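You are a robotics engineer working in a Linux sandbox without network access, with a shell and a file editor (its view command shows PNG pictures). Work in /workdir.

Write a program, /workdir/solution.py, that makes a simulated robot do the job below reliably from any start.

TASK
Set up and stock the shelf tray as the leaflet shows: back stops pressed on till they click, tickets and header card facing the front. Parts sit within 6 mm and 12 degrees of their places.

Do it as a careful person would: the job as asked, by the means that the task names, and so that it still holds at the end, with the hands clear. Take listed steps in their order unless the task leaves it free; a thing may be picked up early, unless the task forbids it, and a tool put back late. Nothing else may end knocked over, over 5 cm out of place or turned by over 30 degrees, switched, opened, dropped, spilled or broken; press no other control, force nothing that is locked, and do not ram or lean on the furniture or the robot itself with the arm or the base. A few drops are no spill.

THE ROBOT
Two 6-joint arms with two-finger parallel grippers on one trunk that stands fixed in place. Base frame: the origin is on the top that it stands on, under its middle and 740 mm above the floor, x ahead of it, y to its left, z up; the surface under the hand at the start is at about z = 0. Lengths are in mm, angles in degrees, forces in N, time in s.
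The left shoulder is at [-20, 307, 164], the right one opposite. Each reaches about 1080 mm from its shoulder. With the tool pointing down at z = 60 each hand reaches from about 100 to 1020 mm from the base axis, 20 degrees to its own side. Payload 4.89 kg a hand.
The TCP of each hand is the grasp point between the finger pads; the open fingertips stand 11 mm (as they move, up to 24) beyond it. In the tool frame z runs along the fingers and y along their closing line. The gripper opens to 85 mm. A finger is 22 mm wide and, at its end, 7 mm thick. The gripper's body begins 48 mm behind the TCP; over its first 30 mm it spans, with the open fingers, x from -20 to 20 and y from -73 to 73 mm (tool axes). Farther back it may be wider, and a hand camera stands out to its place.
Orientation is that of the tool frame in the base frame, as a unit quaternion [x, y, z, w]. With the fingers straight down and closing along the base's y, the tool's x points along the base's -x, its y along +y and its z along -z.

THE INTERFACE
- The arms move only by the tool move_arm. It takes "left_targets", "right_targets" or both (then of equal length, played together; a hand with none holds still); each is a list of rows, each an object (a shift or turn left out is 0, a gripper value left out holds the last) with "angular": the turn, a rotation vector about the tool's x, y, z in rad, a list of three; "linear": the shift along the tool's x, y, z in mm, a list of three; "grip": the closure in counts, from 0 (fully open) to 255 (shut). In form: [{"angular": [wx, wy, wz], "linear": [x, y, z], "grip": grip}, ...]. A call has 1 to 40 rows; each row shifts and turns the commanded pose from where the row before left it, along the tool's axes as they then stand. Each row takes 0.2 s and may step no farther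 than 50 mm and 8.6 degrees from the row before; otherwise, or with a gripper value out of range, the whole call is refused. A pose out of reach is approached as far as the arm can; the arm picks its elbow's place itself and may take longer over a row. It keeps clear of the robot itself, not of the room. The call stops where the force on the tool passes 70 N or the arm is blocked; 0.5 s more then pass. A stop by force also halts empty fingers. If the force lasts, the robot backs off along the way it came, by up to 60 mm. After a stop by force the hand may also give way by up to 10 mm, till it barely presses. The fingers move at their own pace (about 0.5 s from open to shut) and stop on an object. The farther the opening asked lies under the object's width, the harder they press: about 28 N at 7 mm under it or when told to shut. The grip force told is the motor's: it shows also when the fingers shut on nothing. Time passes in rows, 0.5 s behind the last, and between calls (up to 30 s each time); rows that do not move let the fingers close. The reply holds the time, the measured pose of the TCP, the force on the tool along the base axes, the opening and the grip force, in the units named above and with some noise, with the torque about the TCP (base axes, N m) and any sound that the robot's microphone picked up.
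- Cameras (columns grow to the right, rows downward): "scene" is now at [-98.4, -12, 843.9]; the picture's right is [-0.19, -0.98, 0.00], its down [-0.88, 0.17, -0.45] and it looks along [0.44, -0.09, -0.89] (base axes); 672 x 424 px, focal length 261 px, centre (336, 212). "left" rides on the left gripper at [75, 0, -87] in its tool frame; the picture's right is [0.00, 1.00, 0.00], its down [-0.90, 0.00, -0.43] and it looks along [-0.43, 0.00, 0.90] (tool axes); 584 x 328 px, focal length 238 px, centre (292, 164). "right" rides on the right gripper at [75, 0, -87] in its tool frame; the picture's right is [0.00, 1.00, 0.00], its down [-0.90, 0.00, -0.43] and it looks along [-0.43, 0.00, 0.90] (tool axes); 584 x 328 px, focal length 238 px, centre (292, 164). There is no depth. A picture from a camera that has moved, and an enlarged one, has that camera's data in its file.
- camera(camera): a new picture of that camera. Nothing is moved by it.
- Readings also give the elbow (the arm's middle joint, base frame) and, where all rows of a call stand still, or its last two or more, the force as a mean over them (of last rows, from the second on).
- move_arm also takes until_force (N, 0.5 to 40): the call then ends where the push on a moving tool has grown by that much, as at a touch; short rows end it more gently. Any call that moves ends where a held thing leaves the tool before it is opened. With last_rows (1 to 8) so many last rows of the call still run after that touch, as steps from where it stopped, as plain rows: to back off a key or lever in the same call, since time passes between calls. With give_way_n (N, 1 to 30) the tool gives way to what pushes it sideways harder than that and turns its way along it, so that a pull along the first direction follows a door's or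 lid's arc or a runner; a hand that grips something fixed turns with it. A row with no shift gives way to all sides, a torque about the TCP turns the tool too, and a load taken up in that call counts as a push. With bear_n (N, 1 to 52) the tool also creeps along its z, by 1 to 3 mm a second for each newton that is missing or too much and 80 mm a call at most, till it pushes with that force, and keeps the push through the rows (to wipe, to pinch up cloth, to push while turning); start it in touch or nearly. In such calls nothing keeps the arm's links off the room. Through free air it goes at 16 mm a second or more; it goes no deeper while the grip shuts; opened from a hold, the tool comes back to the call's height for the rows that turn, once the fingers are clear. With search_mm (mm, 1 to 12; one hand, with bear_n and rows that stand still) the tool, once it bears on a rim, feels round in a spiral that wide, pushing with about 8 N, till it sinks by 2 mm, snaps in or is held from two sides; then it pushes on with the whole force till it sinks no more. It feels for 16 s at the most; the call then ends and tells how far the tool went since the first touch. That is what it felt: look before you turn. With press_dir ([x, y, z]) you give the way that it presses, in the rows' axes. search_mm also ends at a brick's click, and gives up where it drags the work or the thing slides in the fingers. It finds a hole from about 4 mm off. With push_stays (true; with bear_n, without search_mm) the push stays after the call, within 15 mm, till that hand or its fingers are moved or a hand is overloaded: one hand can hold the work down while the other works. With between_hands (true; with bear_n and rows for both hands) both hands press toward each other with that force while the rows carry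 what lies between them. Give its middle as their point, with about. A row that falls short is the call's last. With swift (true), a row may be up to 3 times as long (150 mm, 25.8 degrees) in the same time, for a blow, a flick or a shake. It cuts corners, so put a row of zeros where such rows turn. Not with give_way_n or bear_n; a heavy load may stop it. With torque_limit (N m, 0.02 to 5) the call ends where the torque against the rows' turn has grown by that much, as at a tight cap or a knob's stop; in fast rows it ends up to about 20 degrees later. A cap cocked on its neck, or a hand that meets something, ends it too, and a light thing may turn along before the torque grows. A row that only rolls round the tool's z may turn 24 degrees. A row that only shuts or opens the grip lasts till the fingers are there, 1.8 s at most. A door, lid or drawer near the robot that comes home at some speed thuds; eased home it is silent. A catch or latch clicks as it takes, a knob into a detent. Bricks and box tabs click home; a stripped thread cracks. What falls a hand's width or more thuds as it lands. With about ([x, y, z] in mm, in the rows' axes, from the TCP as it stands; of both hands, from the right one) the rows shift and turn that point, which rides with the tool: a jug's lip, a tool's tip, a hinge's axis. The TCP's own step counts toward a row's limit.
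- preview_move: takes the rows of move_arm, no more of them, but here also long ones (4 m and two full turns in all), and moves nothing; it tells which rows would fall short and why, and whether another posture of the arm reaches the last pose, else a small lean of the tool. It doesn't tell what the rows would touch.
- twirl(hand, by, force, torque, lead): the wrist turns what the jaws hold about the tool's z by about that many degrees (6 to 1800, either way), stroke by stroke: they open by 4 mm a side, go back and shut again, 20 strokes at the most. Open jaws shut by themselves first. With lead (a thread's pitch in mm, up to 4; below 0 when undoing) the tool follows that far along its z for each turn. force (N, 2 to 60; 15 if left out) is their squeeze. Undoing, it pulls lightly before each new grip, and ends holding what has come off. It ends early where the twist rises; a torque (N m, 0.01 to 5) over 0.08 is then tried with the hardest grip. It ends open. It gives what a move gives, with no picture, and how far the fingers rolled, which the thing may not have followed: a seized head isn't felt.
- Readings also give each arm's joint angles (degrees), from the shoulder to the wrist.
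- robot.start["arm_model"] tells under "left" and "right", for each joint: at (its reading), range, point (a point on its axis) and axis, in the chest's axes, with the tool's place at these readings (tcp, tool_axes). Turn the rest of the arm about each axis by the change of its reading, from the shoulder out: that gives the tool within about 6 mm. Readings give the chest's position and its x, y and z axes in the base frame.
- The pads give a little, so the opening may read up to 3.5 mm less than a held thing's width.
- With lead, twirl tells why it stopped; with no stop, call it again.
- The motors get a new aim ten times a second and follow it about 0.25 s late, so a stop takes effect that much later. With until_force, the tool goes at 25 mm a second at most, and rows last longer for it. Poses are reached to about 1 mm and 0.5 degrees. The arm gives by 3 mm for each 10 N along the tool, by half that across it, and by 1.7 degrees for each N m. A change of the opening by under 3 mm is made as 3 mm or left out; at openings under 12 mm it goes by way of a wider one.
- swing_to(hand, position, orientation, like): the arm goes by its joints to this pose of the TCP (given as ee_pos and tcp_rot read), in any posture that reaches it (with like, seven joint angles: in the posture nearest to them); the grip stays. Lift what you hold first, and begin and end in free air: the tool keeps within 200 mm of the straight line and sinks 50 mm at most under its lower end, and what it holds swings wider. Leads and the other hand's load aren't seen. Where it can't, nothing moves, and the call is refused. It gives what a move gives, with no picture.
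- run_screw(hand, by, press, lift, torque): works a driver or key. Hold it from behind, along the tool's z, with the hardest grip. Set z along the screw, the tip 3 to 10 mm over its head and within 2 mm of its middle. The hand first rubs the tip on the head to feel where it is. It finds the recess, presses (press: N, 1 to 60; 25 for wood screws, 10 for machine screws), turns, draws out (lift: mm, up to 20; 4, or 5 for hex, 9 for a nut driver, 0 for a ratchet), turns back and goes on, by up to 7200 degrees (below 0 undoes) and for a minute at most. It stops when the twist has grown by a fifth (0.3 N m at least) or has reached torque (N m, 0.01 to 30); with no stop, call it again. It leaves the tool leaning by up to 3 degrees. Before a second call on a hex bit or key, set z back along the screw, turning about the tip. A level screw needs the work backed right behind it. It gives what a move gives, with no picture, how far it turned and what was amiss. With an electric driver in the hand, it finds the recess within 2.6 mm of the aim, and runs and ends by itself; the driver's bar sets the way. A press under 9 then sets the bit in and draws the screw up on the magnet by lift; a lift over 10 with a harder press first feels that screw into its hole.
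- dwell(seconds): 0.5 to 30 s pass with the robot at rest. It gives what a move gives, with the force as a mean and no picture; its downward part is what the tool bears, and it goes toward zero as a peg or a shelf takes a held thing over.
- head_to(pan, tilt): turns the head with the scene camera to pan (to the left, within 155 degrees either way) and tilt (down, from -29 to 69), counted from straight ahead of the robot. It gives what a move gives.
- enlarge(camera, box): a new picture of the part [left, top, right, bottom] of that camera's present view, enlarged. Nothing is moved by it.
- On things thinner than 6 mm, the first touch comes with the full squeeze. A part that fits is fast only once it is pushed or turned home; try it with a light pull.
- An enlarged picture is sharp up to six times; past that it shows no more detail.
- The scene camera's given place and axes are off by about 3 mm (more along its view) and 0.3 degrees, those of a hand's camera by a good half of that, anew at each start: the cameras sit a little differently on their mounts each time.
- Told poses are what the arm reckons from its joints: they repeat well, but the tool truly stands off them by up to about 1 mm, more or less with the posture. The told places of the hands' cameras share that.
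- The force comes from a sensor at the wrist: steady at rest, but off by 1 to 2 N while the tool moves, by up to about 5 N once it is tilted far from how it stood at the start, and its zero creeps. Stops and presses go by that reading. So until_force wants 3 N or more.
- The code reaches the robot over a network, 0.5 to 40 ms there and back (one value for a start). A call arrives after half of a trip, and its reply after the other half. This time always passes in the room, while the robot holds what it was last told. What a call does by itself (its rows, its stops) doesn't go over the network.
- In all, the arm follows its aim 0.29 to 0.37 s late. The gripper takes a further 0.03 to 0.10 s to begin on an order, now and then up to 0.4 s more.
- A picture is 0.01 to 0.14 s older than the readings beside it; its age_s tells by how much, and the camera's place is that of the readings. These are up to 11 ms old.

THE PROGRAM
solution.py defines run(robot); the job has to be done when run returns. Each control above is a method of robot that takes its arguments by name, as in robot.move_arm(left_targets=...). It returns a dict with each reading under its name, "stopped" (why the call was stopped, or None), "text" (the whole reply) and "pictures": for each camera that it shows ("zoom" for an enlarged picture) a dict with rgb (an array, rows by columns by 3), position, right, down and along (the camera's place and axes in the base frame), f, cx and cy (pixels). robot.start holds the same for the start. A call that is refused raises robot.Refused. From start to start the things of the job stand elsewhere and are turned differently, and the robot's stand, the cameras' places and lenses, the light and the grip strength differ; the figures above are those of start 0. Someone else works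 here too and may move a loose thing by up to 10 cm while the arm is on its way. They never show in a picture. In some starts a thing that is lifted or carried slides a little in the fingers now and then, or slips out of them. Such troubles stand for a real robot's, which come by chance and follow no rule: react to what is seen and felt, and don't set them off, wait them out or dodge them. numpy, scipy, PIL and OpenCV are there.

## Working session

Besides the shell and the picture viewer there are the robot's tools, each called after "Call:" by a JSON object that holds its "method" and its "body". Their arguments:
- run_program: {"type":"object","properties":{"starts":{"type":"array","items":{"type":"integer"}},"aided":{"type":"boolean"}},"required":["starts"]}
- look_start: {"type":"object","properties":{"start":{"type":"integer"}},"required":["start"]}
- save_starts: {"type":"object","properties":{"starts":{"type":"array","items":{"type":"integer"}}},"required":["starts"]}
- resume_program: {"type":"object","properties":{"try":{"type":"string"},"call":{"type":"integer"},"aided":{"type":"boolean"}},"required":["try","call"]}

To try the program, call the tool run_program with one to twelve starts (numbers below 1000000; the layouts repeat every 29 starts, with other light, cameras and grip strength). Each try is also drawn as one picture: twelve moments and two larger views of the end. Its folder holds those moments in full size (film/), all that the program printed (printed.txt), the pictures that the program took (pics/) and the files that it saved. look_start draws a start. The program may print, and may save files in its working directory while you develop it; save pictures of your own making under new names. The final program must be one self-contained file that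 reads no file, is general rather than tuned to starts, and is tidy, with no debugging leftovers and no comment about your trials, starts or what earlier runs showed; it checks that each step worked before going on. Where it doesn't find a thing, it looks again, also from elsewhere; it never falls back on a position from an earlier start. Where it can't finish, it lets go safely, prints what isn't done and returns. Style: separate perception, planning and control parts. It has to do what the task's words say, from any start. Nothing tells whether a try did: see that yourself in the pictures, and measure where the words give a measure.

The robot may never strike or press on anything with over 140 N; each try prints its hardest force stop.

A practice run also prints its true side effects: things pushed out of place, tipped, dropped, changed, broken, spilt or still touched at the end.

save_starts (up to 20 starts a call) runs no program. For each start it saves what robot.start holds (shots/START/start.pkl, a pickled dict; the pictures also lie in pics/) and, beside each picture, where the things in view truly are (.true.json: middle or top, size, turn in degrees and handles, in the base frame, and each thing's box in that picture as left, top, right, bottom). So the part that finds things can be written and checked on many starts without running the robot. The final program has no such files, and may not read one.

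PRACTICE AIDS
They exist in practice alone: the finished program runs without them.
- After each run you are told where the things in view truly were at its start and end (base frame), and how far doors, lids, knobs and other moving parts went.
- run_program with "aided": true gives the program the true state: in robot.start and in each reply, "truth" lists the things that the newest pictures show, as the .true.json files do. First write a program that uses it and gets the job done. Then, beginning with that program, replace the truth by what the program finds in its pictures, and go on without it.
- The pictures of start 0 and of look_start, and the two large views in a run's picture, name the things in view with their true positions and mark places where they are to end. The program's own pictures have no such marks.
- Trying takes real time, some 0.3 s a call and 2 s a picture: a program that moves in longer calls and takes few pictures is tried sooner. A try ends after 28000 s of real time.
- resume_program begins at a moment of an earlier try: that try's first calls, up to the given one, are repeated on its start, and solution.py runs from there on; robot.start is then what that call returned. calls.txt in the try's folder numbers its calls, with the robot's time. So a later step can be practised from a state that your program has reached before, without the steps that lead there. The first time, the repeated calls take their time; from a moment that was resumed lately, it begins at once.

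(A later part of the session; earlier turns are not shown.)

```bash
cd /workdir/dev; cat src/d_look.py src/e_fit.py src/e_stock.py
```

```text
# =====================================================================================
# PERCEPTION. Things are found by the colours on their faces, then measured by their edges.
# =====================================================================================

TABLE_RGB = np.array([140.0, 110.0, 87.0])      # pictures are balanced so that the table shows like this
FAR = 5000.0

# Each paint is a stretch in the plane of log(red / green) and log(blue / green), and its width.
PAINTS = {
    "table": ((0.175, -0.15), (0.245, -0.225), 0.022),
    "wood": ((0.23, -0.295), (0.38, -0.56), 0.03),
    "grey": ((-0.02, 0.02), (0.11, -0.09), 0.03),
    "orange": ((0.55, -0.47), (0.72, -0.95), 0.06),
    "red": ((0.40, -0.11), (0.90, -0.27), 0.06),
    "purple": ((0.12, 0.16), (0.28, 0.55), 0.06),
    "green": ((-0.09, -0.42), (-0.40, -0.25), 0.065),
    "teal": ((-0.22, 0.0), (-0.70, 0.06), 0.05),
    "yellow": ((0.06, -0.36), (0.14, -0.65), 0.035),
}
CHROMA_STEP, CHROMA_CELLS = 0.01, 256


def paint_chances():
    """For each paint, how likely it is at each cell of the colour plane."""
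    steps = (np.arange(CHROMA_CELLS) - CHROMA_CELLS / 2) * CHROMA_STEP
    cells = np.stack(np.meshgrid(steps, steps, indexing="ij"), -1).reshape(-1, 2)
    odds = {}
    for name, (start, end, width) in PAINTS.items():
        stretch = np.subtract(end, start)
        nearest = start + np.clip((cells - start) @ stretch / (stretch @ stretch), 0, 1)[:, None] * stretch
        odds[name] = (1 + ((cells - nearest) ** 2).sum(1) / (8 * width ** 2)) ** -5
    return {name: (value / (sum(odds.values()) + 1e-3)).astype(np.float32) for name, value in odds.items()}


PAINT_CHANCES = paint_chances()


def camera_pose(picture):
    return frame(np.column_stack([picture[k] for k in ("right", "down", "along")]), picture["position"])


def sample(image, pixels, outside=None):
    """The image's values at a two-dimensional array of pixel positions."""
    border = {"borderMode": cv2.BORDER_REPLICATE} if outside is None else {"borderValue": outside}
    return cv2.remap(image, (pixels - 0.5).astype(np.float32), None, cv2.INTER_LINEAR, **border)


def table_grid(spans, pitch, height=0.0):
    xs, ys = np.meshgrid(*(np.arange(low, high, pitch) for low, high in spans), indexing="ij")
    return np.stack([xs, ys, np.full(xs.shape, height)], -1)


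@dataclass
class Lens:
    """What has been learnt about one camera."""
    trust: float = 1.0
    error: np.ndarray = field(default_factory=lambda: np.zeros(6))      # of its mount, as a nudge
    gains: np.ndarray = field(default_factory=lambda: np.ones(3))
    table_seen: int = 0


class View:
    """One picture, with what the robot itself hides in it."""

    def __init__(self, picture, lens, blockers, arms):
        self.lens, self.blockers, self.arms = lens, blockers, arms
        self.told, self.rgb = camera_pose(picture), np.asarray(picture["rgb"])
        self.pose = self.told @ nudge(lens.error)
        self.focal, self.centre = picture["f"], np.array([picture["cx"], picture["cy"]])
        self.size = np.array(self.rgb.shape[1::-1])

    @property
    def eye(self):
        return self.pose[:3, 3]

    def project(self, points):
        """Pixels of the points, and how many mm a pixel spans there."""
        local = apply(inverse(self.pose), points)
        scale = np.maximum(local[..., 2], 1e-3) / self.focal
        return local[..., :2] / scale[..., None] + self.centre, scale

    def covers(self, pixels, margin=2):
        return ((pixels > margin) & (pixels < self.size - margin)).all(-1)

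    def shows(self, points):
        """Which points lie in the picture and not behind the robot."""
        hidden = self.blockers.hide(points, self.eye) | self.arms.hide(points, self.eye, 10)
        return self.covers(self.project(points)[0]) & ~hidden

    def balance(self):
        """Sets the camera's gains by the table's colour, if this picture shows more of it than any before."""
        points = table_grid(((0, 600), (-480, 480)), 20).reshape(-1, 3)
        columns, rows = self.project(points[self.shows(points)])[0].astype(int).T
        rgb = cv2.blur(self.rgb, (3, 3))[rows, columns].astype(float)
        brown = rgb[(rgb[:, 0] > 1.1 * rgb[:, 1]) & (rgb[:, 1] > 1.1 * rgb[:, 2]) & (rgb[:, 2] > 25)]
        if len(brown) > max(self.lens.table_seen, 40):
            ratios = np.median(brown / brown[:, 1:2], 0)
            self.lens.gains, self.lens.table_seen = TABLE_RGB / (ratios * np.median(brown[:, 1])), len(brown)

    def tones(self):
        return cv2.GaussianBlur(np.log(self.rgb * self.lens.gains.astype(np.float32) + 25), (0, 0), 0.8)

    def chroma(self):
        """Each pixel's cell in the colour plane."""
        tones = np.log(cv2.GaussianBlur(self.rgb * self.lens.gains.astype(np.float32), (0, 0), 0.7) + 10)
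        cells = np.rint((tones[..., ::2] - tones[..., 1:2]) / CHROMA_STEP) + CHROMA_CELLS // 2
        cells[self.rgb.min(2) > 244] = CHROMA_CELLS // 2
        return (np.clip(cells, 0, CHROMA_CELLS - 1) @ (CHROMA_CELLS, 1)).astype(np.uint16)

    def member(self, colours):
        """How likely each pixel is to show one of these paints."""
        return sum(PAINT_CHANCES[colour] for colour in colours)[self.chroma]

    def rays(self):
        """Directions through every other pixel, in the camera's axes."""
        pixels = np.stack(np.meshgrid(*(np.arange(1, size, 2) for size in self.size)), -1)
        return unit(np.dstack([(pixels - self.centre) / self.focal, np.ones(pixels.shape[:2])])).astype(np.float32)

    def depth_of(self, boxes):
        """How far each ray goes till it meets one of the boxes."""
        depth = np.full(self.rays.shape[:2], FAR, np.float32)
        boxes = boxes.at(inverse(self.pose))
        for corners, centre, axes, half in zip(boxes.corners(), boxes.centres, boxes.axes, boxes.halves):
            if corners[:, 2].max() < 5:
                continue
            pixels = (corners[:, :2] / np.maximum(corners[:, 2:], 1) * self.focal + self.centre) / 2
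            (left, top), (right, bottom) = np.clip([pixels.min(0), pixels.max(0) + 1], 0, self.size).astype(int)
            rays = (self.rays[top:bottom, left:right] @ axes.astype(np.float32) + 1e-9).transpose(2, 0, 1)
            a, b = ((centre @ axes + sign * half).astype(np.float32)[:, None, None] / rays for sign in (-1, 1))
            enter, leave = np.minimum(a, b).max(0), np.maximum(a, b).min(0)
            window = depth[top:bottom, left:right]
            np.copyto(window, enter, where=(enter < leave) & (enter > 0) & (enter < window))
        return depth

    def robot_depth(self):
        depth = self.depth_of(self.blockers.grown(2.5))
        for centre, radius in zip(apply(inverse(self.pose), self.arms.centres), self.arms.radii + 12):
            distance = np.linalg.norm(centre)
            if distance > radius and centre[2] > -radius:
                behind = self.rays @ (centre / distance).astype(np.float32) > np.sqrt(1 - (radius / distance) ** 2)
                depth[behind] = np.minimum(depth[behind], distance - radius)
        return depth


def table_spans(views):
    """How far the table reaches in x and y, by the stretch of its colour that lies between the arms."""
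    points = table_grid(((-300, 1100), (-1100, 1100)), 5)
    votes = np.zeros(points.shape[:2])
    for view in views:
        pixels, scale = view.project(points)
        clear = sample(view.robot_depth, pixels / 2, 0) > scale * view.focal
        votes = np.maximum(votes, sample(view.member(["table"]), pixels, 0) * clear)
    patches, _ = ndimage.label(ndimage.binary_opening(votes > 0.6, iterations=3))
    found = points[np.isin(patches, patches[(patches > 0) & (np.abs(points[..., 1]) < 450)])][:, :2]
    return np.percentile(found, (0.1, 99.9), axis=0).T + (-5, 5) if len(found) else None


class Skin:
    """Patches of a thing's faces, as (colours, points, outward normals as long as the patches' areas)."""

    def __init__(self, groups):
        self.groups = groups
        self.area = sum(np.linalg.norm(normals, axis=1).sum() for _, _, normals in groups)

    @classmethod
    def joined(cls, skins):
        groups = [group for skin in skins for group in skin.groups]
        return cls([(colours, *(np.concatenate([g[k] for g in groups if g[0] == colours]) for k in (1, 2)))
                    for colours in dict.fromkeys(group[0] for group in groups)])

    @classmethod
    def on(cls, boxes, colours, pitch):
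        points, normals = [], []
        for centre, axes, half in zip(boxes.centres, boxes.axes, boxes.halves):
            for axis, sign in itertools.product(range(3), (-1, 1)):
                marks = [np.linspace(-1, 1, max(2, round(2 * h / pitch) + 1)) * max(h - 4, 0.87 * h) if h > 4 else [0.0]
                         for h in half]
                marks[axis] = [sign * half[axis]]
                spots = np.array(list(itertools.product(*marks)))
                points.append(centre + spots @ axes.T)
                normals.append(np.tile(sign * axes[:, axis] * 4 * half.prod() / half[axis] / len(spots), (len(spots), 1)))
        points, normals = np.concatenate(points), np.concatenate(normals)
        outside = boxes.distance(points + 0.5 * unit(normals)) > 0.1
        return cls([(colours, points[outside], normals[outside])])

    def thinned(self):
        """About a third of the patches."""
        rows = [np.random.default_rng(0).random(len(group[1])) < 0.35 for group in self.groups]
        return Skin([(colours, points[r], normals[r]) for (colours, points, normals), r in zip(self.groups, rows)])

    def at(self, pose):
        return Skin([(colours, apply(pose, points), normals @ pose[:3, :3].T) for colours, points, normals in self.groups])


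@functools.lru_cache(maxsize=None)
def skin_of(kind, colours):
    boxes = kind.shape.boxes
    pitch = np.sqrt(np.prod(np.sort(kind.shape.size)[1:]) / 30)
    if kind is HEADER:
        return Skin.joined([Skin.on(Boxes.spanning((-100, 100, -2, 2, 20, 65)), colours, 15),
                            Skin.on(Boxes.spanning((-100, 100, -2, 2, -35, 20)), colours + ("grey",), pitch)])
    if kind is PLATE:
        return Skin.on(boxes[[0, -1]], colours, pitch)
    if kind in HOLDERS:
        return Skin.on(boxes[:1], colours + kind.slots[0].kind.colours, 0.8 * pitch)
    return Skin.on(boxes, colours, pitch)


class Sight:
    """What one view tells about things that are not yet accounted for."""

    def __init__(self, view, world, without=()):
        self.view, self.depth, self.images = view, view.robot_depth.copy(), {}
        (near, far), (right, left) = world.table
        off_table = view.depth_of(Boxes.spanning((near + 10, far - 10, right + 10, left - 10, -1, 0))) == FAR
        self.known = dict.fromkeys(PAINTS, off_table | (self.depth < FAR))
        for thing in world.things:
            if thing not in without:
                self.account_for(thing)

    def account_for(self, thing):
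        depth = self.view.depth_of(thing.boxes)
        self.depth, self.images = np.minimum(self.depth, depth + 8), {}
        scale = self.view.project(thing.pose[:3, 3])[1]
        width = 2 * int(np.clip((8 if thing.kind is LEAFLET else 2) / scale, 1, 10)) + 1
        covered = cv2.dilate((depth < FAR).astype(np.uint8), np.ones((width, width), np.uint8)) > 0
        for colour in PAINTS if thing.kind is LEAFLET else (thing.colour, "grey"):
            self.known[colour] = self.known[colour] | covered

    def evidence(self, colours):
        """Two layers: how each pixel speaks for or against a new thing of these colours, and how far it sees."""
        if colours not in self.images:
            def whole(image):
                return cv2.resize(image.astype(np.float32), tuple(self.view.size), interpolation=cv2.INTER_NEAREST)

            fresh = sum(self.view.member([colour]) * whole(~self.known[colour]) for colour in colours)
            against = 0.4 * (1 - self.view.member(colours)) + 0.6 * self.view.member(["table"])
            self.images[colours] = np.dstack([fresh - against, whole(self.depth)])
        return self.images[colours]


def weigh(sights, skin, poses):
    """For each pose, the area that speaks for it less that against it, and the sum of both."""
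    total, seen = np.zeros((2, len(poses)))
    for sight in sights:
        view = sight.view
        local = (inverse(view.pose) @ poses).astype(np.float32)
        rows = np.nonzero(view.covers(view.project(poses[:, :3, 3])[0], -0.6 * view.size[1]))[0]
        for colours, points, normals in skin.groups if len(rows) else ():
            spots = local[rows, :3, :3] @ points.T.astype(np.float32) + local[rows, :3, 3:]
            distances = np.linalg.norm(spots, axis=1)
            areas = np.maximum(-(local[rows, :3, :3] @ normals.T.astype(np.float32) * spots).sum(1) / distances, 0)
            scales = np.maximum(spots[:, 2:], 1) / view.focal
            layers = sample(sight.evidence(colours), (spots[:, :2] / scales).transpose(0, 2, 1) + view.centre, 0)
            areas *= (distances < layers[..., 1]) * np.minimum(1, 2.5 / scales[:, 0]) * view.lens.trust
            total[rows] += (areas * layers[..., 0]).sum(1)
            seen[rows] += (areas * np.abs(layers[..., 0])).sum(1)
    return total, seen


def merit(sights, skin, poses):
    """Rewards poses that explain much and are contradicted little."""
    total, seen = weigh(sights, skin, poses)
    return total * np.abs(total) / (seen + 1e-6)


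def climb(score, poses, freedoms, rounds=18, tries=12, keep=3):
    """Improves each pose by ever smaller random steps, dropping the worst on the way; the best come first."""
    random, best = np.random.default_rng(0), score(poses)
    for scale in np.geomspace(1, 0.04, rounds):
        steps = scale * random.normal(size=(len(poses) * tries, len(freedoms))) @ np.array(freedoms, float)
        trials = np.repeat(poses, tries, 0)
        trials[:, :3, :3] = Rotation.from_rotvec(np.radians(steps[:, 3:])).as_matrix() @ trials[:, :3, :3]
        trials[:, :3, 3] += steps[:, :3]
        scores = score(trials).reshape(-1, tries)
        better = scores.max(1) > best
        poses = np.where(better[:, None, None], trials[np.arange(len(poses)) * tries + scores.argmax(1)], poses)
        best = np.maximum(best, scores.max(1))
        order = np.argsort(-best)[:max(keep, int(0.8 * len(poses)))]
        poses, best = poses[order], best[order]
    return poses


def hot_spots(sights, colours, spans, height, size, count=14):
    """Where the most unexplained colour gathers at this height."""
    points = table_grid(spans, 8, height)
    heat = np.zeros(points.shape[:2], np.float32)
    for sight in sights:
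        layers = sample(sight.evidence(colours), sight.view.project(points)[0], 0)
        heat += np.maximum(layers[..., 0], -0.03) * (np.linalg.norm(points - sight.view.eye, axis=2) < layers[..., 1])
    heat, points, spots = ndimage.gaussian_filter(heat, size / 50).ravel(), points.reshape(-1, 3) * (1, 1, 0), []
    for _ in range(count):
        spots.append(points[np.argmax(heat)])
        heat[np.linalg.norm(points - spots[-1], axis=1) < max(size / 3.5, 35)] = -99
    return spots


@dataclass
class Find:
    pose: np.ndarray
    share: float            # how well the colours agree, from -1 to 1
    looks: float            # about how many clear views show it

    @classmethod
    def at(cls, sights, skin, pose):
        (total,), (seen,) = weigh(sights, skin, pose[None])
        return cls(pose, total / (seen + 1e-6), 4 * seen / skin.area)

    @property
    def sure(self):
        return self.share > 0.35 and self.looks > 0.12


def polish(sights, skin, pose, size, turns=(0, 0, 0)):
    """The likeliest pose on the table near the given one, which is also tried turned on the spot."""
    starts = np.array([shift(*pose[:3, 3]) @ turn(Z, degrees) @ frame(pose[:3, :3]) for degrees in turns])
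    best = climb(functools.partial(merit, sights, skin), starts, on_table(max(6, size / 20), 8), keep=len(turns))
    return Find.at(sights, skin, best[0])


def search(sights, skin, kind, spans, rests=None):
    """The likeliest pose of a thing that rests on the table within these spans."""
    size, starts, rough = kind.shape.size.max(), [], skin.thinned()
    colours, points, _ = max(skin.groups, key=lambda group: np.linalg.norm(group[2], axis=1).sum())
    for rest in rests or kind.rests:
        heights = apply(rest, points)[:, 2]
        x, y, z = apply(rest, points[heights <= np.median(heights) + 4]).mean(0)
        turns = range(0, 180 if rest[2, 2] > 0.9 and kind is not LEAFLET else 360, 15)
        for spot in hot_spots(sights, colours, spans, z, size):
            poses = np.array([shift(*spot) @ turn(Z, degrees) @ shift(*(size / 8 * np.array(step) - (x, y))) @ rest
                              for degrees in turns for step in ((0, 0), (1, 0), (-1, 0), (0, 1), (0, -1))])
            scores = merit(sights, rough, poses)
            starts += [(scores[i], poses[i]) for i in np.argsort(-scores)[:2]]
    starts = np.array([pose for _, pose in sorted(starts, key=lambda start: -start[0])[:30]])
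    best = climb(functools.partial(merit, sights, skin), starts, on_table(max(10, size / 12), 12))[0]
    return polish(sights, skin, best, size, (0, 0, 0, 90, 180, 180, 180, 270))


class EdgeScan:
    """Looks across the visible edges of a shape in one view for edges in the picture."""

    def __init__(self, view, shape, pose, reach, others, member=None):
        line, spin = shape.outline, pose[:3, :3].T
        points = apply(pose, line.points)
        sight = unit(view.eye - points)
        facing = [(n @ spin * sight).sum(1) > 0.02 for n in (line.one, line.other)]
        pixels, _ = view.project(points)
        keep = np.nonzero((facing[0] | facing[1]) & view.covers(pixels))[0]
        solid = Boxes.joined([shape.boxes.grown(-0.25).at(pose), view.blockers, others])
        keep = keep[~(solid.hide(points[keep], view.eye) | view.arms.hide(points[keep], view.eye))]
        self.view, self.count = view, len(keep)
        self.local, self.points = line.points[keep], points[keep]
        if not self.count:
            return
        self.pixels, self.scale = view.project(self.points)
        along = unit(view.project(self.points + line.tangents[keep] @ spin)[0] - self.pixels)
        outward = view.project(self.points + (line.one + line.other)[keep] @ spin)[0] - self.pixels
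        across = along[:, ::-1] * (1, -1)
        self.across = across * np.where((across * outward).sum(1) < 0, -1, 1)[:, None]
        self.step = 0.5 * np.median(self.scale)
        half = int(np.ceil(reach / self.step)) + 4
        self.offsets = np.arange(-half, half + 1) * self.step
        spots = self.pixels[:, None] + self.across[:, None] * (self.offsets / self.scale[:, None])[..., None]
        tones = sum(sample(view.tones, spots + k * along[:, None]) for k in (-1.5, 0, 1.5)) / 3
        slope = np.linalg.norm(np.gradient(tones, axis=1), axis=2) * 2
        before, after = np.roll(slope, 1, 1), np.roll(slope, -1, 1)
        self.strength = slope ** 2 / (slope ** 2 + 0.035 ** 2) * ((slope >= before) & (slope > after))
        self.strength[:, [0, -1]] = 0
        self.peaks = self.offsets + self.step * np.clip(
            0.5 * (before - after) / (before - 2 * slope + after - 1e-9), -0.5, 0.5)
        if member is not None:
            fits = sample(member, spots)
            inner, outer = np.roll(fits, 4, 1), np.roll(fits, -4, 1)
            crease = (facing[0] & facing[1])[keep, None]
            self.strength *= inner * np.where(crease, 0.6 * outer, 1 - 0.6 * outer)

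    def motion(self, points):
        """How far across the edges (mm) the scan's points have gone if they now lie there."""
        return ((self.view.project(points)[0] - self.pixels) * self.across).sum(1) * self.scale

    def response(self, blur):
        """Nearness to an edge of the picture, at each offset."""
        spread = max(blur, 2 * self.step) / self.step
        taps = np.arange(-int(2 * spread) - 1, int(2 * spread) + 2)
        shape = np.exp(-0.5 * (taps / spread) ** 2)
        return np.max([w * np.roll(self.strength, k, 1) for k, w in zip(taps, shape)], 0)

    def nearest(self, expected, width):
        """Offset and weight of the likeliest edge near the expected offsets."""
        width = max(width, 2 * self.step)
        weights = self.strength * np.exp(-0.5 * ((self.peaks - expected[:, None]) / width) ** 2)
        rows, best = np.arange(self.count), weights.argmax(1)
        return self.peaks[rows, best], weights[rows, best]


@dataclass
class Fit:
    pose: np.ndarray
    support: float = 0.0        # share of the visible outline that lies on an edge
    count: int = 0
    doubt: np.ndarray = None    # rough error along each free direction
    scans: list = ()


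def fit_outline(views, shape, pose, freedoms, reach, others=None, colour=None, pivot=None):
    """Moves a shape till its edges lie on the pictures' edges.

    freedoms are steps (see nudge) in the pivot's frame; the search covers plus and minus
    each of them, and reach is the farthest that this moves an edge.
    """
    others = Boxes.spanning() if others is None else others
    pivot = frame(position=pose[:3, 3]) if pivot is None else pivot
    freedoms = np.array(freedoms, float)
    amounts = np.zeros(len(freedoms))

    def moved(amounts):
        return pivot @ nudge(amounts @ freedoms) @ inverse(pivot) @ pose

    def scan(reach):
        scans = [EdgeScan(v, shape, moved(amounts), reach, others, colour and v.member(colour)) for v in views]
        scans = [s for s in scans if s.count]
        return scans, [np.column_stack([s.motion(apply(moved(amounts + 0.01 * e), s.local)) / 0.01
                                        for e in np.eye(len(freedoms))]) for s in scans]

    scans, slopes = scan(reach)
    if sum(s.count for s in scans) < 8:
        return Fit(pose, doubt=np.full(len(freedoms), 99.0))
    levers = np.percentile(np.abs(np.concatenate(slopes)), 90, axis=0)
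    pace = max(0.45, reach / 11, 2 * min(s.step for s in scans))
    most = {3: 12, 4: 4}.get(len(freedoms), 1)
    grid = np.array(list(itertools.product(
        *[np.linspace(-1, 1, 2 * int(np.clip(np.ceil(lever / pace), 1, most)) + 1) for lever in levers])))
    pace = max(pace, levers.max() / most / 2)
    scores = np.zeros(len(grid))
    for s, slope in zip(scans, slopes):
        rows = np.arange(0, s.count, 1 + s.count // 500)
        columns = np.rint(grid @ slope[rows].T / s.step).astype(int) + len(s.offsets) // 2
        scores += s.response(0.6 * pace)[rows, np.clip(columns, 0, len(s.offsets) - 1)].mean(1) * s.count
    amounts = grid[np.argmax(scores * (1 - 0.01 * (grid ** 2).sum(1)))]

    scans, slopes = scan(2.5 * pace)
    if sum(s.count for s in scans) < 8:
        return Fit(pose, doubt=np.full(len(freedoms), 99.0))
    slope, more = np.concatenate(slopes), np.zeros(len(freedoms))
    noise = np.concatenate([np.maximum(s.scale, 0.3) for s in scans])
    for width in np.geomspace(pace, 0.3, 6):
        found, weights = np.concatenate([s.nearest(k @ more, width) for s, k in zip(scans, slopes)], 1)
        weighted = slope * (weights / noise ** 2 / 6)[:, None]
        normal = weighted.T @ slope + np.eye(len(freedoms))
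        more = np.linalg.solve(normal, weighted.T @ found - amounts)
    doubt = np.sqrt(np.diag(np.linalg.inv(normal))) * np.abs(freedoms).max(1)
    return Fit(moved(amounts + more), weights.mean(), len(weights), doubt, scans)


def on_table(shift_by, turn_by):
    """The freedoms of a thing that rests on the table."""
    return [(shift_by, 0, 0, 0, 0, 0), (0, shift_by, 0, 0, 0, 0), (0, 0, 0, 0, 0, turn_by)]


def calibrate(views, plate, others):
    """The error of a hand camera's mount and the plate's pose, from views with the hand turned."""
    values = np.zeros(9)
    spreads = np.array([5, 5, 2, 1.8, 1.8, 1.8, 0.15, 0.15, 0.15])

    def plate_at(values):
        return plate @ shift(*values[:2]) @ turn(Z, values[2])

    for reach in (7.0, 2.0, 1.2):
        marks = []
        for view in views:
            view.pose = view.told @ nudge(values[3:])
            fit = fit_outline([view], PLATE.shape, plate_at(values), on_table(reach, reach / 5), 1.3 * reach, others)
            if fit.support > 0.3:
                scan = EdgeScan(view, PLATE.shape, fit.pose, 2.0, others)
                offsets, weights = scan.nearest(np.zeros(scan.count), 0.5)
                marks.append((scan, offsets, np.sqrt(weights / 12) / np.maximum(scan.scale, 0.4)))
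        if len(marks) < 3:
            return None

        def misses(values):
            for scan, _, _ in marks:
                scan.view.pose = scan.view.told @ nudge(values[3:])
            return np.concatenate([(scan.motion(apply(plate_at(values), scan.local)) - offsets) * weights
                                   for scan, offsets, weights in marks] + [0.3 * values / spreads])

        values = least_squares(misses, values, loss="soft_l1", f_scale=0.2, x_scale=spreads, max_nfev=20).x
    return values[3:], plate_at(values)


def paints_of(thing):
    return (thing.colour,) if thing.colour else thing.kind.colours


def loaded_skin(world, thing):
    """The skin of a thing together with what sits in it."""
    return Skin.joined([skin_of(one.kind, paints_of(one)).at(inverse(thing.pose) @ one.pose)
                        for one in world.riders(thing) + [thing]])


def refine(views, world, thing, reach):
    """Fits a thing that rests on the table or in a slot to the edges in the views."""
    degrees = min(12, np.degrees(2 * reach / thing.kind.shape.size[:2].max()))
    return fit_outline(views, thing.kind.shape, thing.pose, on_table(reach, degrees), 1.6 * reach,
                       world.obstacles(thing), None if thing.kind is PLATE else (thing.colour,))


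def best_views(views, thing, count):
    """The views that show the most of a thing, and the most sharply."""
    points = apply(thing.pose, thing.kind.shape.outline.points[::9])
    return sorted(views, key=lambda view: -view.lens.trust * (
        view.shows(points) / np.maximum(view.project(points)[1], 1)).sum())[:count]


def orient_plate(views, world, pose):
    """The plate's outline is the same either way round, but only one way do its dark slots fit."""
    def brightness(view, fit):
        rims = apply(fit.pose, [apply(slot.floor, (x, y, slot.rim)) for slot in PLATE.slots if slot.kind is FENCE
                                for x in range(-100, 101, 5) for y in (-4, 4)])
        return sample(view.tones, view.project(rims)[0][None]).mean()

    plates = [Thing(PLATE, "grey", pose @ turn(Z, degrees)) for degrees in (0, 180)]
    views = best_views(views, plates[0], 3)
    ways = [[refine([view], world, plate, 6) for view in views] for plate in plates]
    fits = max(ways, key=lambda fits: sum(fit.support - brightness(view, fit) for view, fit in zip(views, fits)))
    return max(fits, key=lambda fit: fit.support).pose


def tell_colours(sights, parts):
    """Gives like parts their colours, each as often as the others."""
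    def agreement(colours):
        return sum(Find.at(sights, skin_of(part.kind, (colour,)), part.pose).share
                   for part, colour in zip(parts, itertools.cycle(colours)))

    for part, colour in zip(parts, itertools.cycle(max(itertools.permutations(parts[0].kind.colours), key=agreement))):
        part.colour = colour


def take_stock(views, world):
    """Finds in the views what is missing of the things that stand on the table."""
    sights = [Sight(view, world) for view in views]
    for thing in world.missing:
        find = search(sights, loaded_skin(world, thing), thing.kind, world.table)
        if not find.sure:
            continue
        riders, seen_before = world.riders(thing), thing.position.any()
        if seen_before and thing.kind.slots:
            find.pose = min(find.pose, find.pose @ turn(Z, 180), key=lambda pose: difference(pose, thing.pose)[1])
        elif thing.kind is PLATE:
            find.pose = orient_plate(views, world, find.pose)
        world.move(thing, find.pose)
        if riders and not seen_before:
            tell_colours(sights, riders)
        for sight, new in itertools.product(sights, [thing] + riders):
            sight.account_for(new)


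def presence(views, world, thing):
    """How the colours in the views agree with a thing's standing where it is thought to."""
    sights = [Sight(view, world, [thing] + world.riders(thing)) for view in views]
    return Find.at(sights, loaded_skin(world, thing), thing.pose)
```

```bash
cd /workdir/dev; cat src/f_grasp.py src/f_plan.py
```

```text
# =====================================================================================
# PLANNING. A part goes to its place in one carry, or by way of a spot where it is taken anew.
# =====================================================================================

TRAVEL_MARGIN = 18.0        # between the hand with its load and the room, on the way
TRAVEL_HEIGHT = 100.0       # of their lowest point, on the way
GRASP_MARGIN = 1.0          # between the fingers and the neighbours of what they take
PAD = np.array([(x, 0.0, -z) for x in np.arange(-10.5, 11) for z in np.arange(0.5, 30)])    # from the fingertips


@dataclass(eq=False)
class Grasp:
    tool: np.ndarray        # in the part's frame
    width: float
    opening: float          # of the fingers on their way to the part
    cost: float
    final: bool = False     # fit for putting the part into the tray
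    low: bool = False       # the fingertips go down to what the part lies on

    @property
    def squeeze(self):
        """The opening to ask for: thin parts are held by their faces with all force, others gently."""
        return 0.0 if self.width < 10 else self.width - 3.5

    @property
    def release(self):
        return max(self.width + 6, 14)


def way_out(tool):
    """The steepest way up that runs along the pads."""
    return unit(Z - tool[2, 1] * tool[:3, 1])


def along(way, distance):
    return shift(*(way * distance))


def both_signs(values):
    return sorted({sign * value for value in values for sign in (-1, 1)})


def pinches(spot, closing, approach, width, cost, **flags):
    """The grasps whose fingertips end at the spot, coming along the approach."""
    for axis, (play, more) in itertools.product((closing, -closing), ((13, 0), (7, 3))):
        tool = frame(np.column_stack([np.cross(axis, approach), axis, approach]), spot)
        yield Grasp(tool @ shift(z=-fingertip(width)), width, min(max(width + play, 13), OPEN), cost + more, **flags)


# Closing axis, depth of the fingertips, offsets across, leans, cost, fit for the tray.
GRASP_STYLES = {
    STOP: [(Y, 28, (0,), (0, 15), 0, True), (Y, 28, (0,), (30, 45), 2, False), (X, 28, (0,), (0, 20, 40), 3, False)],
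    DIVIDER: [(Y, 24, (14, 24, 34), (0, 15, 30), 0, True)],
    FENCE: [(Y, 18, (0,), (0, 15, 30), 0, True), (Y, 18, (LANE,), (0, 15), 5, True)],
    CARTON: [(Y, 13.5, (0,), (0,), 0, True), (Y, 24, (0, 14), (0, 20, 40), 1, False),
             (X, 24, (0, 8), (0, 20, 40), 2, False)],
    TICKET: [(X, 16, (0,), (0, 10, 20, 30), 0, True)],
    HEADER: [(Y, 28, (0,), (0, 15, 30), 0, True)],
}


@functools.lru_cache(maxsize=None)
def top_grasps(kind):
    """Grasps on a part's top end."""
    grasps = []
    for closing, depth, offsets, leans, cost, final in GRASP_STYLES[kind]:
        width = 8.0 if kind is STOP and closing is Y else kind.shape.size @ closing
        for offset, lean in itertools.product(both_signs(offsets), both_signs(leans)):
            approach = apply(turn(closing, lean), -Z)
            height = kind.height / 2 - depth + 8 + 5.5 * abs(np.sin(np.radians(lean)))
            spot = offset * np.cross(closing, Z) + height * Z + 8 * approach
            grasps += pinches(spot, closing, approach, width,
                              cost + abs(lean) / 8 + (abs(offset) - offsets[0]) / 5, final=final)
    return grasps


def pinch_on(boxes, tips, closing):
    """Pads with their tips at this pose: the area that they would hold, its width, and where its middle lies."""
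    points = np.abs(boxes.local(apply(tips, PAD))) * (1 - closing)
    met = (points <= boxes.halves[:, None]).all(2)
    if not met.any():
        return 0, 0, 0
    ends = boxes[met.any(1)].corners() @ closing
    outermost = (ends.min(1) < ends.min() + 1, ends.max(1) > ends.max() - 1)
    return min(met[met.any(1)][rows].any(0).sum() for rows in outermost), np.ptp(ends), (ends.min() + ends.max()) / 2


def low_grasps(part):
    """Grasps on a part that lies anyhow: the pads' leading edge goes down beside it."""
    shape, up = part.kind.shape, part.pose[2, :3]
    for closing in (axis for axis in (X, Y, Z) if abs(up @ axis) < 0.87 and shape.size @ axis < 75):
        down = -unit(up - (up @ closing) * closing)
        level = np.cross(closing, down)
        for offset, lean in itertools.product(both_signs((0, 0.25, 0.5)), both_signs((0, 25, 45, 60))):
            ray = offset * (shape.corners @ level).max() * level + np.arange(-130, 130, 0.25)[:, None] * down
            ray = ray[shape.boxes.distance(ray) < 0.01]
            approach = apply(turn(closing, lean), down)
            axes = np.column_stack([np.cross(closing, approach), closing, approach])
            if not len(ray) or approach @ up > -0.42:
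                continue
            room = (apply(part.pose, ray[0])[2] - GRASP_MARGIN - 0.1) / -(down @ up)
            for depth in sorted({min(depth, room) for depth in (20, 9, 4.5, 2.9)}):
                spot = ray[0] + depth * down - 11 * np.sign(np.round(axes[:, 0] @ down, 3)) * axes[:, 0]
                area, width, middle = pinch_on(shape.boxes, frame(axes, spot), closing)
                if area >= 7:
                    cost = 3 + abs(lean) / 25 + 3 * abs(offset) + 12 / np.sqrt(area)
                    yield from pinches(spot + middle * closing, closing, approach, width, cost, low=depth < 5 or room < 20)


def grasps_on(part):
    """The grasps that come from above, cheapest first."""
    grasps = [grasp for grasp in top_grasps(part.kind) if (part.pose @ grasp.tool)[2, 2] < -0.45]
    if part.pose[2, 2] < 0.98:
        grasps += low_grasps(part)
    return sorted(grasps, key=lambda grasp: grasp.cost)


def share(one, other):
    """Whether two hands can come to these grasps and leave them, each while the other holds on."""
    return all(gripper(one.opening).at(one.tool @ shift(z=-a)).clearance(gripper(other.opening).at(other.tool @ shift(z=-b))) > 6
               for a, b in ((0, 0), (0, 25), (0, 50), (25, 0), (50, 0)))


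def loaded(part, grasp):
    """The hand's boxes with the part in it."""
    return Boxes.joined([gripper(grasp.width), part.kind.shape.boxes.at(inverse(grasp.tool))])


def lying_ways(kind):
    """The poses in which a part stays on the bare table, with each of its like faces down."""
    return [rest @ flip for rest in kind.rests for flip in (frame(), turn(Z, 180))]


def slack(posture, hand, obstacles, margin):
    """By how much an arm keeps clear of the room and of itself; below zero it doesn't."""
    if posture is None:
        return -99.0
    links, hand = posture.links, hand.at(posture.tool)
    root = links[posture.ROOT]
    return min(hand.clearance(obstacles, margin + 30) - margin, links[posture.BEYOND].clearance(obstacles) - 8,
               root.clearance(links[posture.WRIST]) - 30, root.clearance(hand) - 15,
               links[posture.FOREARM].clearance(hand) - 15, TRUNK.clearance(hand) - 18, TRUNK.clearance(links) - 12)


def slack_between(posture, hand, neighbour, far_hand=OPEN_HAND):
    """The same for the other arm."""
    hand, far_hand = hand.at(posture.tool), far_hand.at(neighbour.tool)
    return min(neighbour.links.clearance(posture.links), neighbour.links.clearance(hand),
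               posture.links.clearance(far_hand), hand.clearance(far_hand, 60)) - 25


def upright(side, pan, roll=0):
    """The posture in which an arm waits."""
    return Posture(side, (pan, 0, 30, 30, 90, roll))


def swing(a, b):
    """The postures from one to another, with all joints moving together."""
    count = int(np.ceil(np.abs(a.joints - b.joints) @ (1, 1, 0.7, 0.4, 0.4, 0.25) / 2)) + 1
    return [Posture(a.side, joints) for joints in np.linspace(a.joints, b.joints, count + 1)]


@dataclass
class Spot:
    """Somewhere to set a part down."""
    pose: np.ndarray
    carrier: Thing = None
    slot: Slot = None


@dataclass
class Reach:
    """A hand on a part, with a clear way to it, and the other arm's rests that leave that way clear."""
    side: str
    grasp: Grasp
    tool: np.ndarray
    rests: list
    cost: float


@dataclass
class Carry:
    part: Thing
    spot: Spot
    pick: Reach
    put: Reach
    cost: float
    meeting: np.ndarray = None      # the part's pose as it goes from one hand to the other


def cheapest(carries):
    return min(filter(None, carries), key=lambda carry: carry.cost, default=None)


def suits(grasp, spot):
    """Whether a part can be set down there from above in this grasp."""
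    tool = spot.pose @ grasp.tool
    return tool[2, 2] < -0.42 and abs(tool[2, 1]) < 0.15 and (grasp.final or not spot.slot or spot.carrier.kind is not PLATE)


class Planner:
    """Chooses hands, grasps and ways, for the world and the arms as they now stand."""

    def __init__(self, world, postures, barred=()):
        self.world, self.barred = world, barred
        self.random = np.random.default_rng(0)
        self.pans = {side: self.pan_span(postures[side]) for side in SIDES}
        self.rests = {side: self.rest_postures(side) for side in SIDES}

    def obstacles(self, *without):
        return Boxes.joined([self.world.room(), self.world.obstacles(*without)])

    def pan_span(self, posture):
        """How far an arm can pan before its shoulder meets something."""
        obstacles, now = self.world.obstacles(), posture.joints[0]

        def room(pan):
            return upright(posture.side, pan).links[Posture.SHOULDER].clearance(obstacles)

        least = min(3.0, room(now) - 0.01)
        return [list(itertools.takewhile(lambda pan: room(pan) >= least, np.arange(now, 170 * way, way)))[-1]
                for way in (-1, 1)]

    def rest_postures(self, side):
        low, high = self.pans[side]
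        pans = sorted(set(np.clip((-135, -90, -45, 0, 40), low, high).round()))
        postures, obstacles = [upright(side, pan) for pan in pans], self.obstacles()
        return [posture for posture in postures if slack(posture, OPEN_HAND, obstacles, 30) > 5]

    def rests_beside(self, postures, hand):
        """The other arm's rests that leave room for these postures."""
        return [rest for rest in self.rests[other(postures[0].side)]
                if all(slack_between(posture, hand, rest) >= 0 for posture in postures)]

    def reaching(self, side, tool):
        """The posture for a pose that the arm can get to, or None."""
        posture, (low, high) = Posture.reaching(side, tool), self.pans[side]
        barred = any(side == failed and max(difference(tool, pose)) < 25 for failed, pose in self.barred)
        return posture if posture and low - 1 <= posture.joints[0] <= high + 1 and not barred else None

    def outlook(self, side, point, height, degrees):
        """A pose, with the tool at this height and turned about so far, from which the hand's camera sees a point."""
        obstacles, sight = self.obstacles(), CAMERA_MOUNT[:3, 2]
        aimed = CAMERA_MOUNT[:3, 3] + sight * (height - CAMERA_MOUNT[2, 3]) / sight[2]
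        steps = itertools.product(both_signs((0, 1, 2, 3)), both_signs((0, 1, 2, 3)), both_signs((0, 1, 2)), (0, 1, 2))
        for x, y, turns, up in sorted(steps, key=np.linalg.norm):
            tool = (shift(point[0] + x * height / 6, point[1] + y * height / 6, up * 40)
                    @ turn(Z, degrees + 20 * turns) @ DOWN @ shift(*-aimed))
            posture = self.reaching(side, tool)
            if slack(posture, OPEN_HAND, obstacles, TRAVEL_MARGIN + 5) >= 0 and self.rests_beside([posture], OPEN_HAND):
                return posture
        return None

    def reach(self, side, part, pose, grasp, gap):
        """How a hand with this opening comes down to the part at this pose, or None."""
        tool, obstacles = pose @ grasp.tool, self.obstacles(part)
        postures = [self.reaching(side, along(way_out(tool), up) @ tool) for up in (0, 100, 20, 45, 70)]
        if None in postures:
            return None
        least = slack(postures[0], gripper(grasp.width), obstacles, GRASP_MARGIN)
        obstacles = Boxes.joined([obstacles, part.kind.shape.boxes.at(pose)])
        for posture in postures:
            least = least if least < 0 else min(least, slack(posture, gripper(gap), obstacles, GRASP_MARGIN))
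        rests = least >= 0 and self.rests_beside(postures[:2], gripper(gap))
        if not rests:
            return None
        distance = np.linalg.norm(tool[:2, 3] - base_of(side)[:2])
        return Reach(side, grasp, tool, rests, 4 / (1 + least) + max(0, distance - 750) / 80
                     + (postures[0].joints[5] / 170) ** 4 + 2 * (1 - len(rests) / len(self.rests[other(side)])))

    def picks(self, part):
        """The grasps on a part where it is, and a function that tells the reaches for one of them."""
        pose = part.pose

        @functools.lru_cache(maxsize=None)
        def reaches(grasp):
            return list(filter(None, (self.reach(side, part, pose, grasp, grasp.opening) for side in SIDES)))

        return grasps_on(part), reaches

    def puts(self, part, side, grasp, spots):
        for spot in spots:
            put = suits(grasp, spot) and self.reach(side, part, spot.pose, grasp, grasp.release)
            if put:
                # A ticket is set in with the camera over the tray's front, where no carton hides the plate.
                put.cost += 2 * (spot.carrier is self.world.plate and part.kind is TICKET and grasp.tool[1, 0] > 0)
                yield spot, put

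    def direct(self, part, picks, spots):
        """The cheapest carry in one hand."""
        (grasps, reaches), carries = picks, []
        for grasp in [grasp for grasp in grasps if suits(grasp, spots[0])]:
            if any(grasp.cost > carry.cost - 1 for carry in carries) or len(carries) > 7:
                break
            carries += [Carry(part, spot, pick, put, grasp.cost + pick.cost + put.cost
                              + difference(part.pose, spot.pose)[1] / 180)
                        for pick in reaches(grasp) for spot, put in self.puts(part, pick.side, grasp, spots)]
        return cheapest(carries)

    def handed_over(self, part, picks, spots):
        """The cheapest carry in which one hand takes the part from the other."""
        grasps, reaches = picks
        starts = list(itertools.islice(itertools.chain.from_iterable(map(reaches, grasps)), 80))
        ends = [end for grasp in top_grasps(part.kind) if starts and grasp.final and grasp.opening > grasp.width + 10
                for side in SIDES for end in self.puts(part, side, grasp, spots)]
        carries = [Carry(part, spot, pick, put, 10 + pick.grasp.cost + pick.cost + put.grasp.cost + put.cost)
                   for pick in starts for spot, put in ends if put.side != pick.side]
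        apart = (carry for carry in sorted(carries, key=lambda carry: carry.cost) if share(carry.pick.grasp, carry.put.grasp))
        for carry in itertools.islice(apart, 25):
            carry.meeting = self.meeting(carry)
            if carry.meeting is not None:
                return carry
        return None

    def meeting(self, carry):
        """A pose in mid-air at which both hands can hold the part, or None."""
        reaches = carry.pick, carry.put
        left, right = (reach.grasp.tool for reach in sorted(reaches, key=lambda reach: reach.side))
        apart = unit(right[:3, 2] - left[:3, 2])
        ahead = unit(np.cross(left[:3, 2] + right[:3, 2] + 0.01 * left[:3, 0], apart))
        level, obstacles = inverse(frame(np.column_stack([ahead, apart, np.cross(ahead, apart)]))), self.obstacles(carry.part)
        for pitch, yaw, y, x in itertools.product((0, 30, 60), (0, 25, -25), (0, 150, -150), (380, 280, 480)):
            pose = shift(x, y, 300) @ turn(Z, yaw) @ turn(Y, -pitch) @ level
            postures = [[self.reaching(reach.side, pose @ reach.grasp.tool @ shift(z=-back)) for back in (0, 60, 120)]
                        for reach in reaches]
            if (all(slack(posture, loaded(carry.part, reach.grasp), obstacles, 30) >= 0
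                    for reach, way in zip(reaches, postures) for posture in way)
                    and postures[0][0].links.clearance(postures[1][0].links) > 40
                    and all(self.rests_beside(way[::2], OPEN_HAND) for way in postures)):
                return pose
        return None

    def free_points(self, part):
        """Open points on the table, the roomiest near the part first."""
        (near, _), (right, left) = self.world.table
        points = table_grid(((near + 150, 600), (right + 150, left - 150)), 30, 10).reshape(-1, 3)
        room = np.minimum(self.world.obstacles(part).distance(points), 110 + part.kind.shape.size.max() / 4)
        away = np.min([np.linalg.norm((points - base_of(side))[:, :2], axis=1) for side in SIDES], 0)
        worth = room - 0.15 * np.linalg.norm(points - part.position, axis=1) + 0.6 * np.minimum(away, 380)
        chosen = []
        for i in np.argsort(-worth):
            if (room[i] > 16 + part.kind.shape.size.max() / 2 and away[i] > 250
                    and all(np.linalg.norm(points[i, :2] - point) > 80 for point in chosen)):
                chosen.append(points[i, :2])
        return chosen[:8]

    def way_stations(self, part, standing):
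        """Groups of like spots where the part can stand, or lie, till it is taken anew."""
        if standing and part.kind not in (STOP, CARTON):
            holder = next(thing for thing in self.world.kit if thing.kind in HOLDERS and thing.kind.slots[0].kind is part.kind)
            return [[Spot(holder.pose @ slot.seat @ turn(Z, flip), holder, slot)] for slot in holder.kind.slots
                    if holder.found and self.world.sitting_in(slot) in (None, part) for flip in (0, 180)]
        rests = part.kind.rests[:1] if standing else [max(lying_ways(part.kind), key=lambda rest: rest[2, :3] @ part.pose[2, :3])]
        return [[Spot(shift(*point) @ turn(Z, degrees + flip) @ rest) for flip in ((0, 180) if standing else (0,))]
                for point in self.free_points(part) for degrees in range(0, 180 if standing else 360, 60) for rest in rests]

    def plan(self, part, slot, stops=2):
        """The next carry towards a slot of the plate, by at most so many way stations."""
        plate, picks = self.world.plate, self.picks(part)
        spots = [Spot(plate.pose @ slot.seat @ turn(Z, flip), plate, slot) for flip in (0, 180)[:2 - part.kind.has_front]]
        carry = not part.doubtful and self.direct(part, picks, spots)
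        if carry or not stops:
            return carry or None
        return (self.detour(part, slot, self.direct, picks, True, 0)
                or not part.doubtful and self.handed_over(part, picks, spots)
                or self.detour(part, slot, self.handed_over, picks, True, 0)
                or stops > 1 and self.detour(part, slot, self.direct, picks, False, 1) or None)

    def detour(self, part, slot, means, picks, standing, stops):
        """The best carry to a way station from which the part can go on."""
        options, before = [], dict(vars(part))
        for spots in self.way_stations(part, standing):
            first = means(part, picks, spots)
            if first:
                vars(part).update(vars(first.spot), doubtful=False)
                second = self.plan(part, slot, stops)
                vars(part).update(before)
                if second:
                    first.cost += second.cost
                    options.append(first)
            if len(options) >= 3:
                break
        return cheapest(options)

    def route(self, start, goal, hand, neighbour, far_hand, *without):
        """Legs of tool poses from one posture to another, or None."""
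        obstacles, corners = self.obstacles(*without), hand.corners().reshape(-1, 3)
        low, high = self.pans[start.side]

        def room(posture):
            own = slack(posture, hand, obstacles, TRAVEL_MARGIN)
            return own if posture is None else min(own, slack_between(posture, hand, neighbour, far_hand))

        def in_the_open(posture):
            return (posture is not None and low - 2 <= posture.joints[0] <= high + 2
                    and apply(posture.tool, corners)[:, 2].min() >= TRAVEL_HEIGHT and room(posture) >= 0)

        def clear(postures):
            return all(in_the_open(postures[i]) for i in self.random.permutation(len(postures)))

        def rises(end):
            """Straight ways up from an end that come out into the open."""
            way, least = [end], min(room(end), -TRAVEL_MARGIN) - 3
            while room(way[-1]) >= least and (len(way) == 1 or way[-1].tool[2, 3] < 520):
                if in_the_open(way[-1]):
                    yield list(way)
                way.append(Posture.reaching(end.side, shift(z=20) @ way[-1].tool))

        def legs(*ways):
            return [[posture.tool for posture in way] for way in ways if len(way) > 1]

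        ups, downs = list(rises(start)), list(rises(goal))
        if not ups or not downs:
            return None
        pairs = [[min(ways, key=lambda way: abs(way[-1].tool[2, 3] - height)) for ways in (ups, downs)]
                 for height in range(90, 541, 25)]
        for up, down in pairs:
            across = swing(up[-1], down[-1])
            if clear(across):
                return legs(up, across, down[::-1])
        for _ in range(400):
            up, down = pairs[self.random.integers(len(pairs))]
            joints = up[-1].joints + (down[-1].joints - up[-1].joints) * self.random.uniform(-0.1, 1.1, 6)
            joints[:3] += self.random.normal(0, 18, 3)
            joints[3:5] = joints[1] + joints[2], 90
            via = Posture.reaching(start.side, Posture(start.side, joints).tool)
            if in_the_open(via) and clear(swing(up[-1], via)) and clear(swing(via, down[-1])):
                return legs(up, swing(up[-1], via), swing(via, down[-1]), down[::-1])
        return None
```

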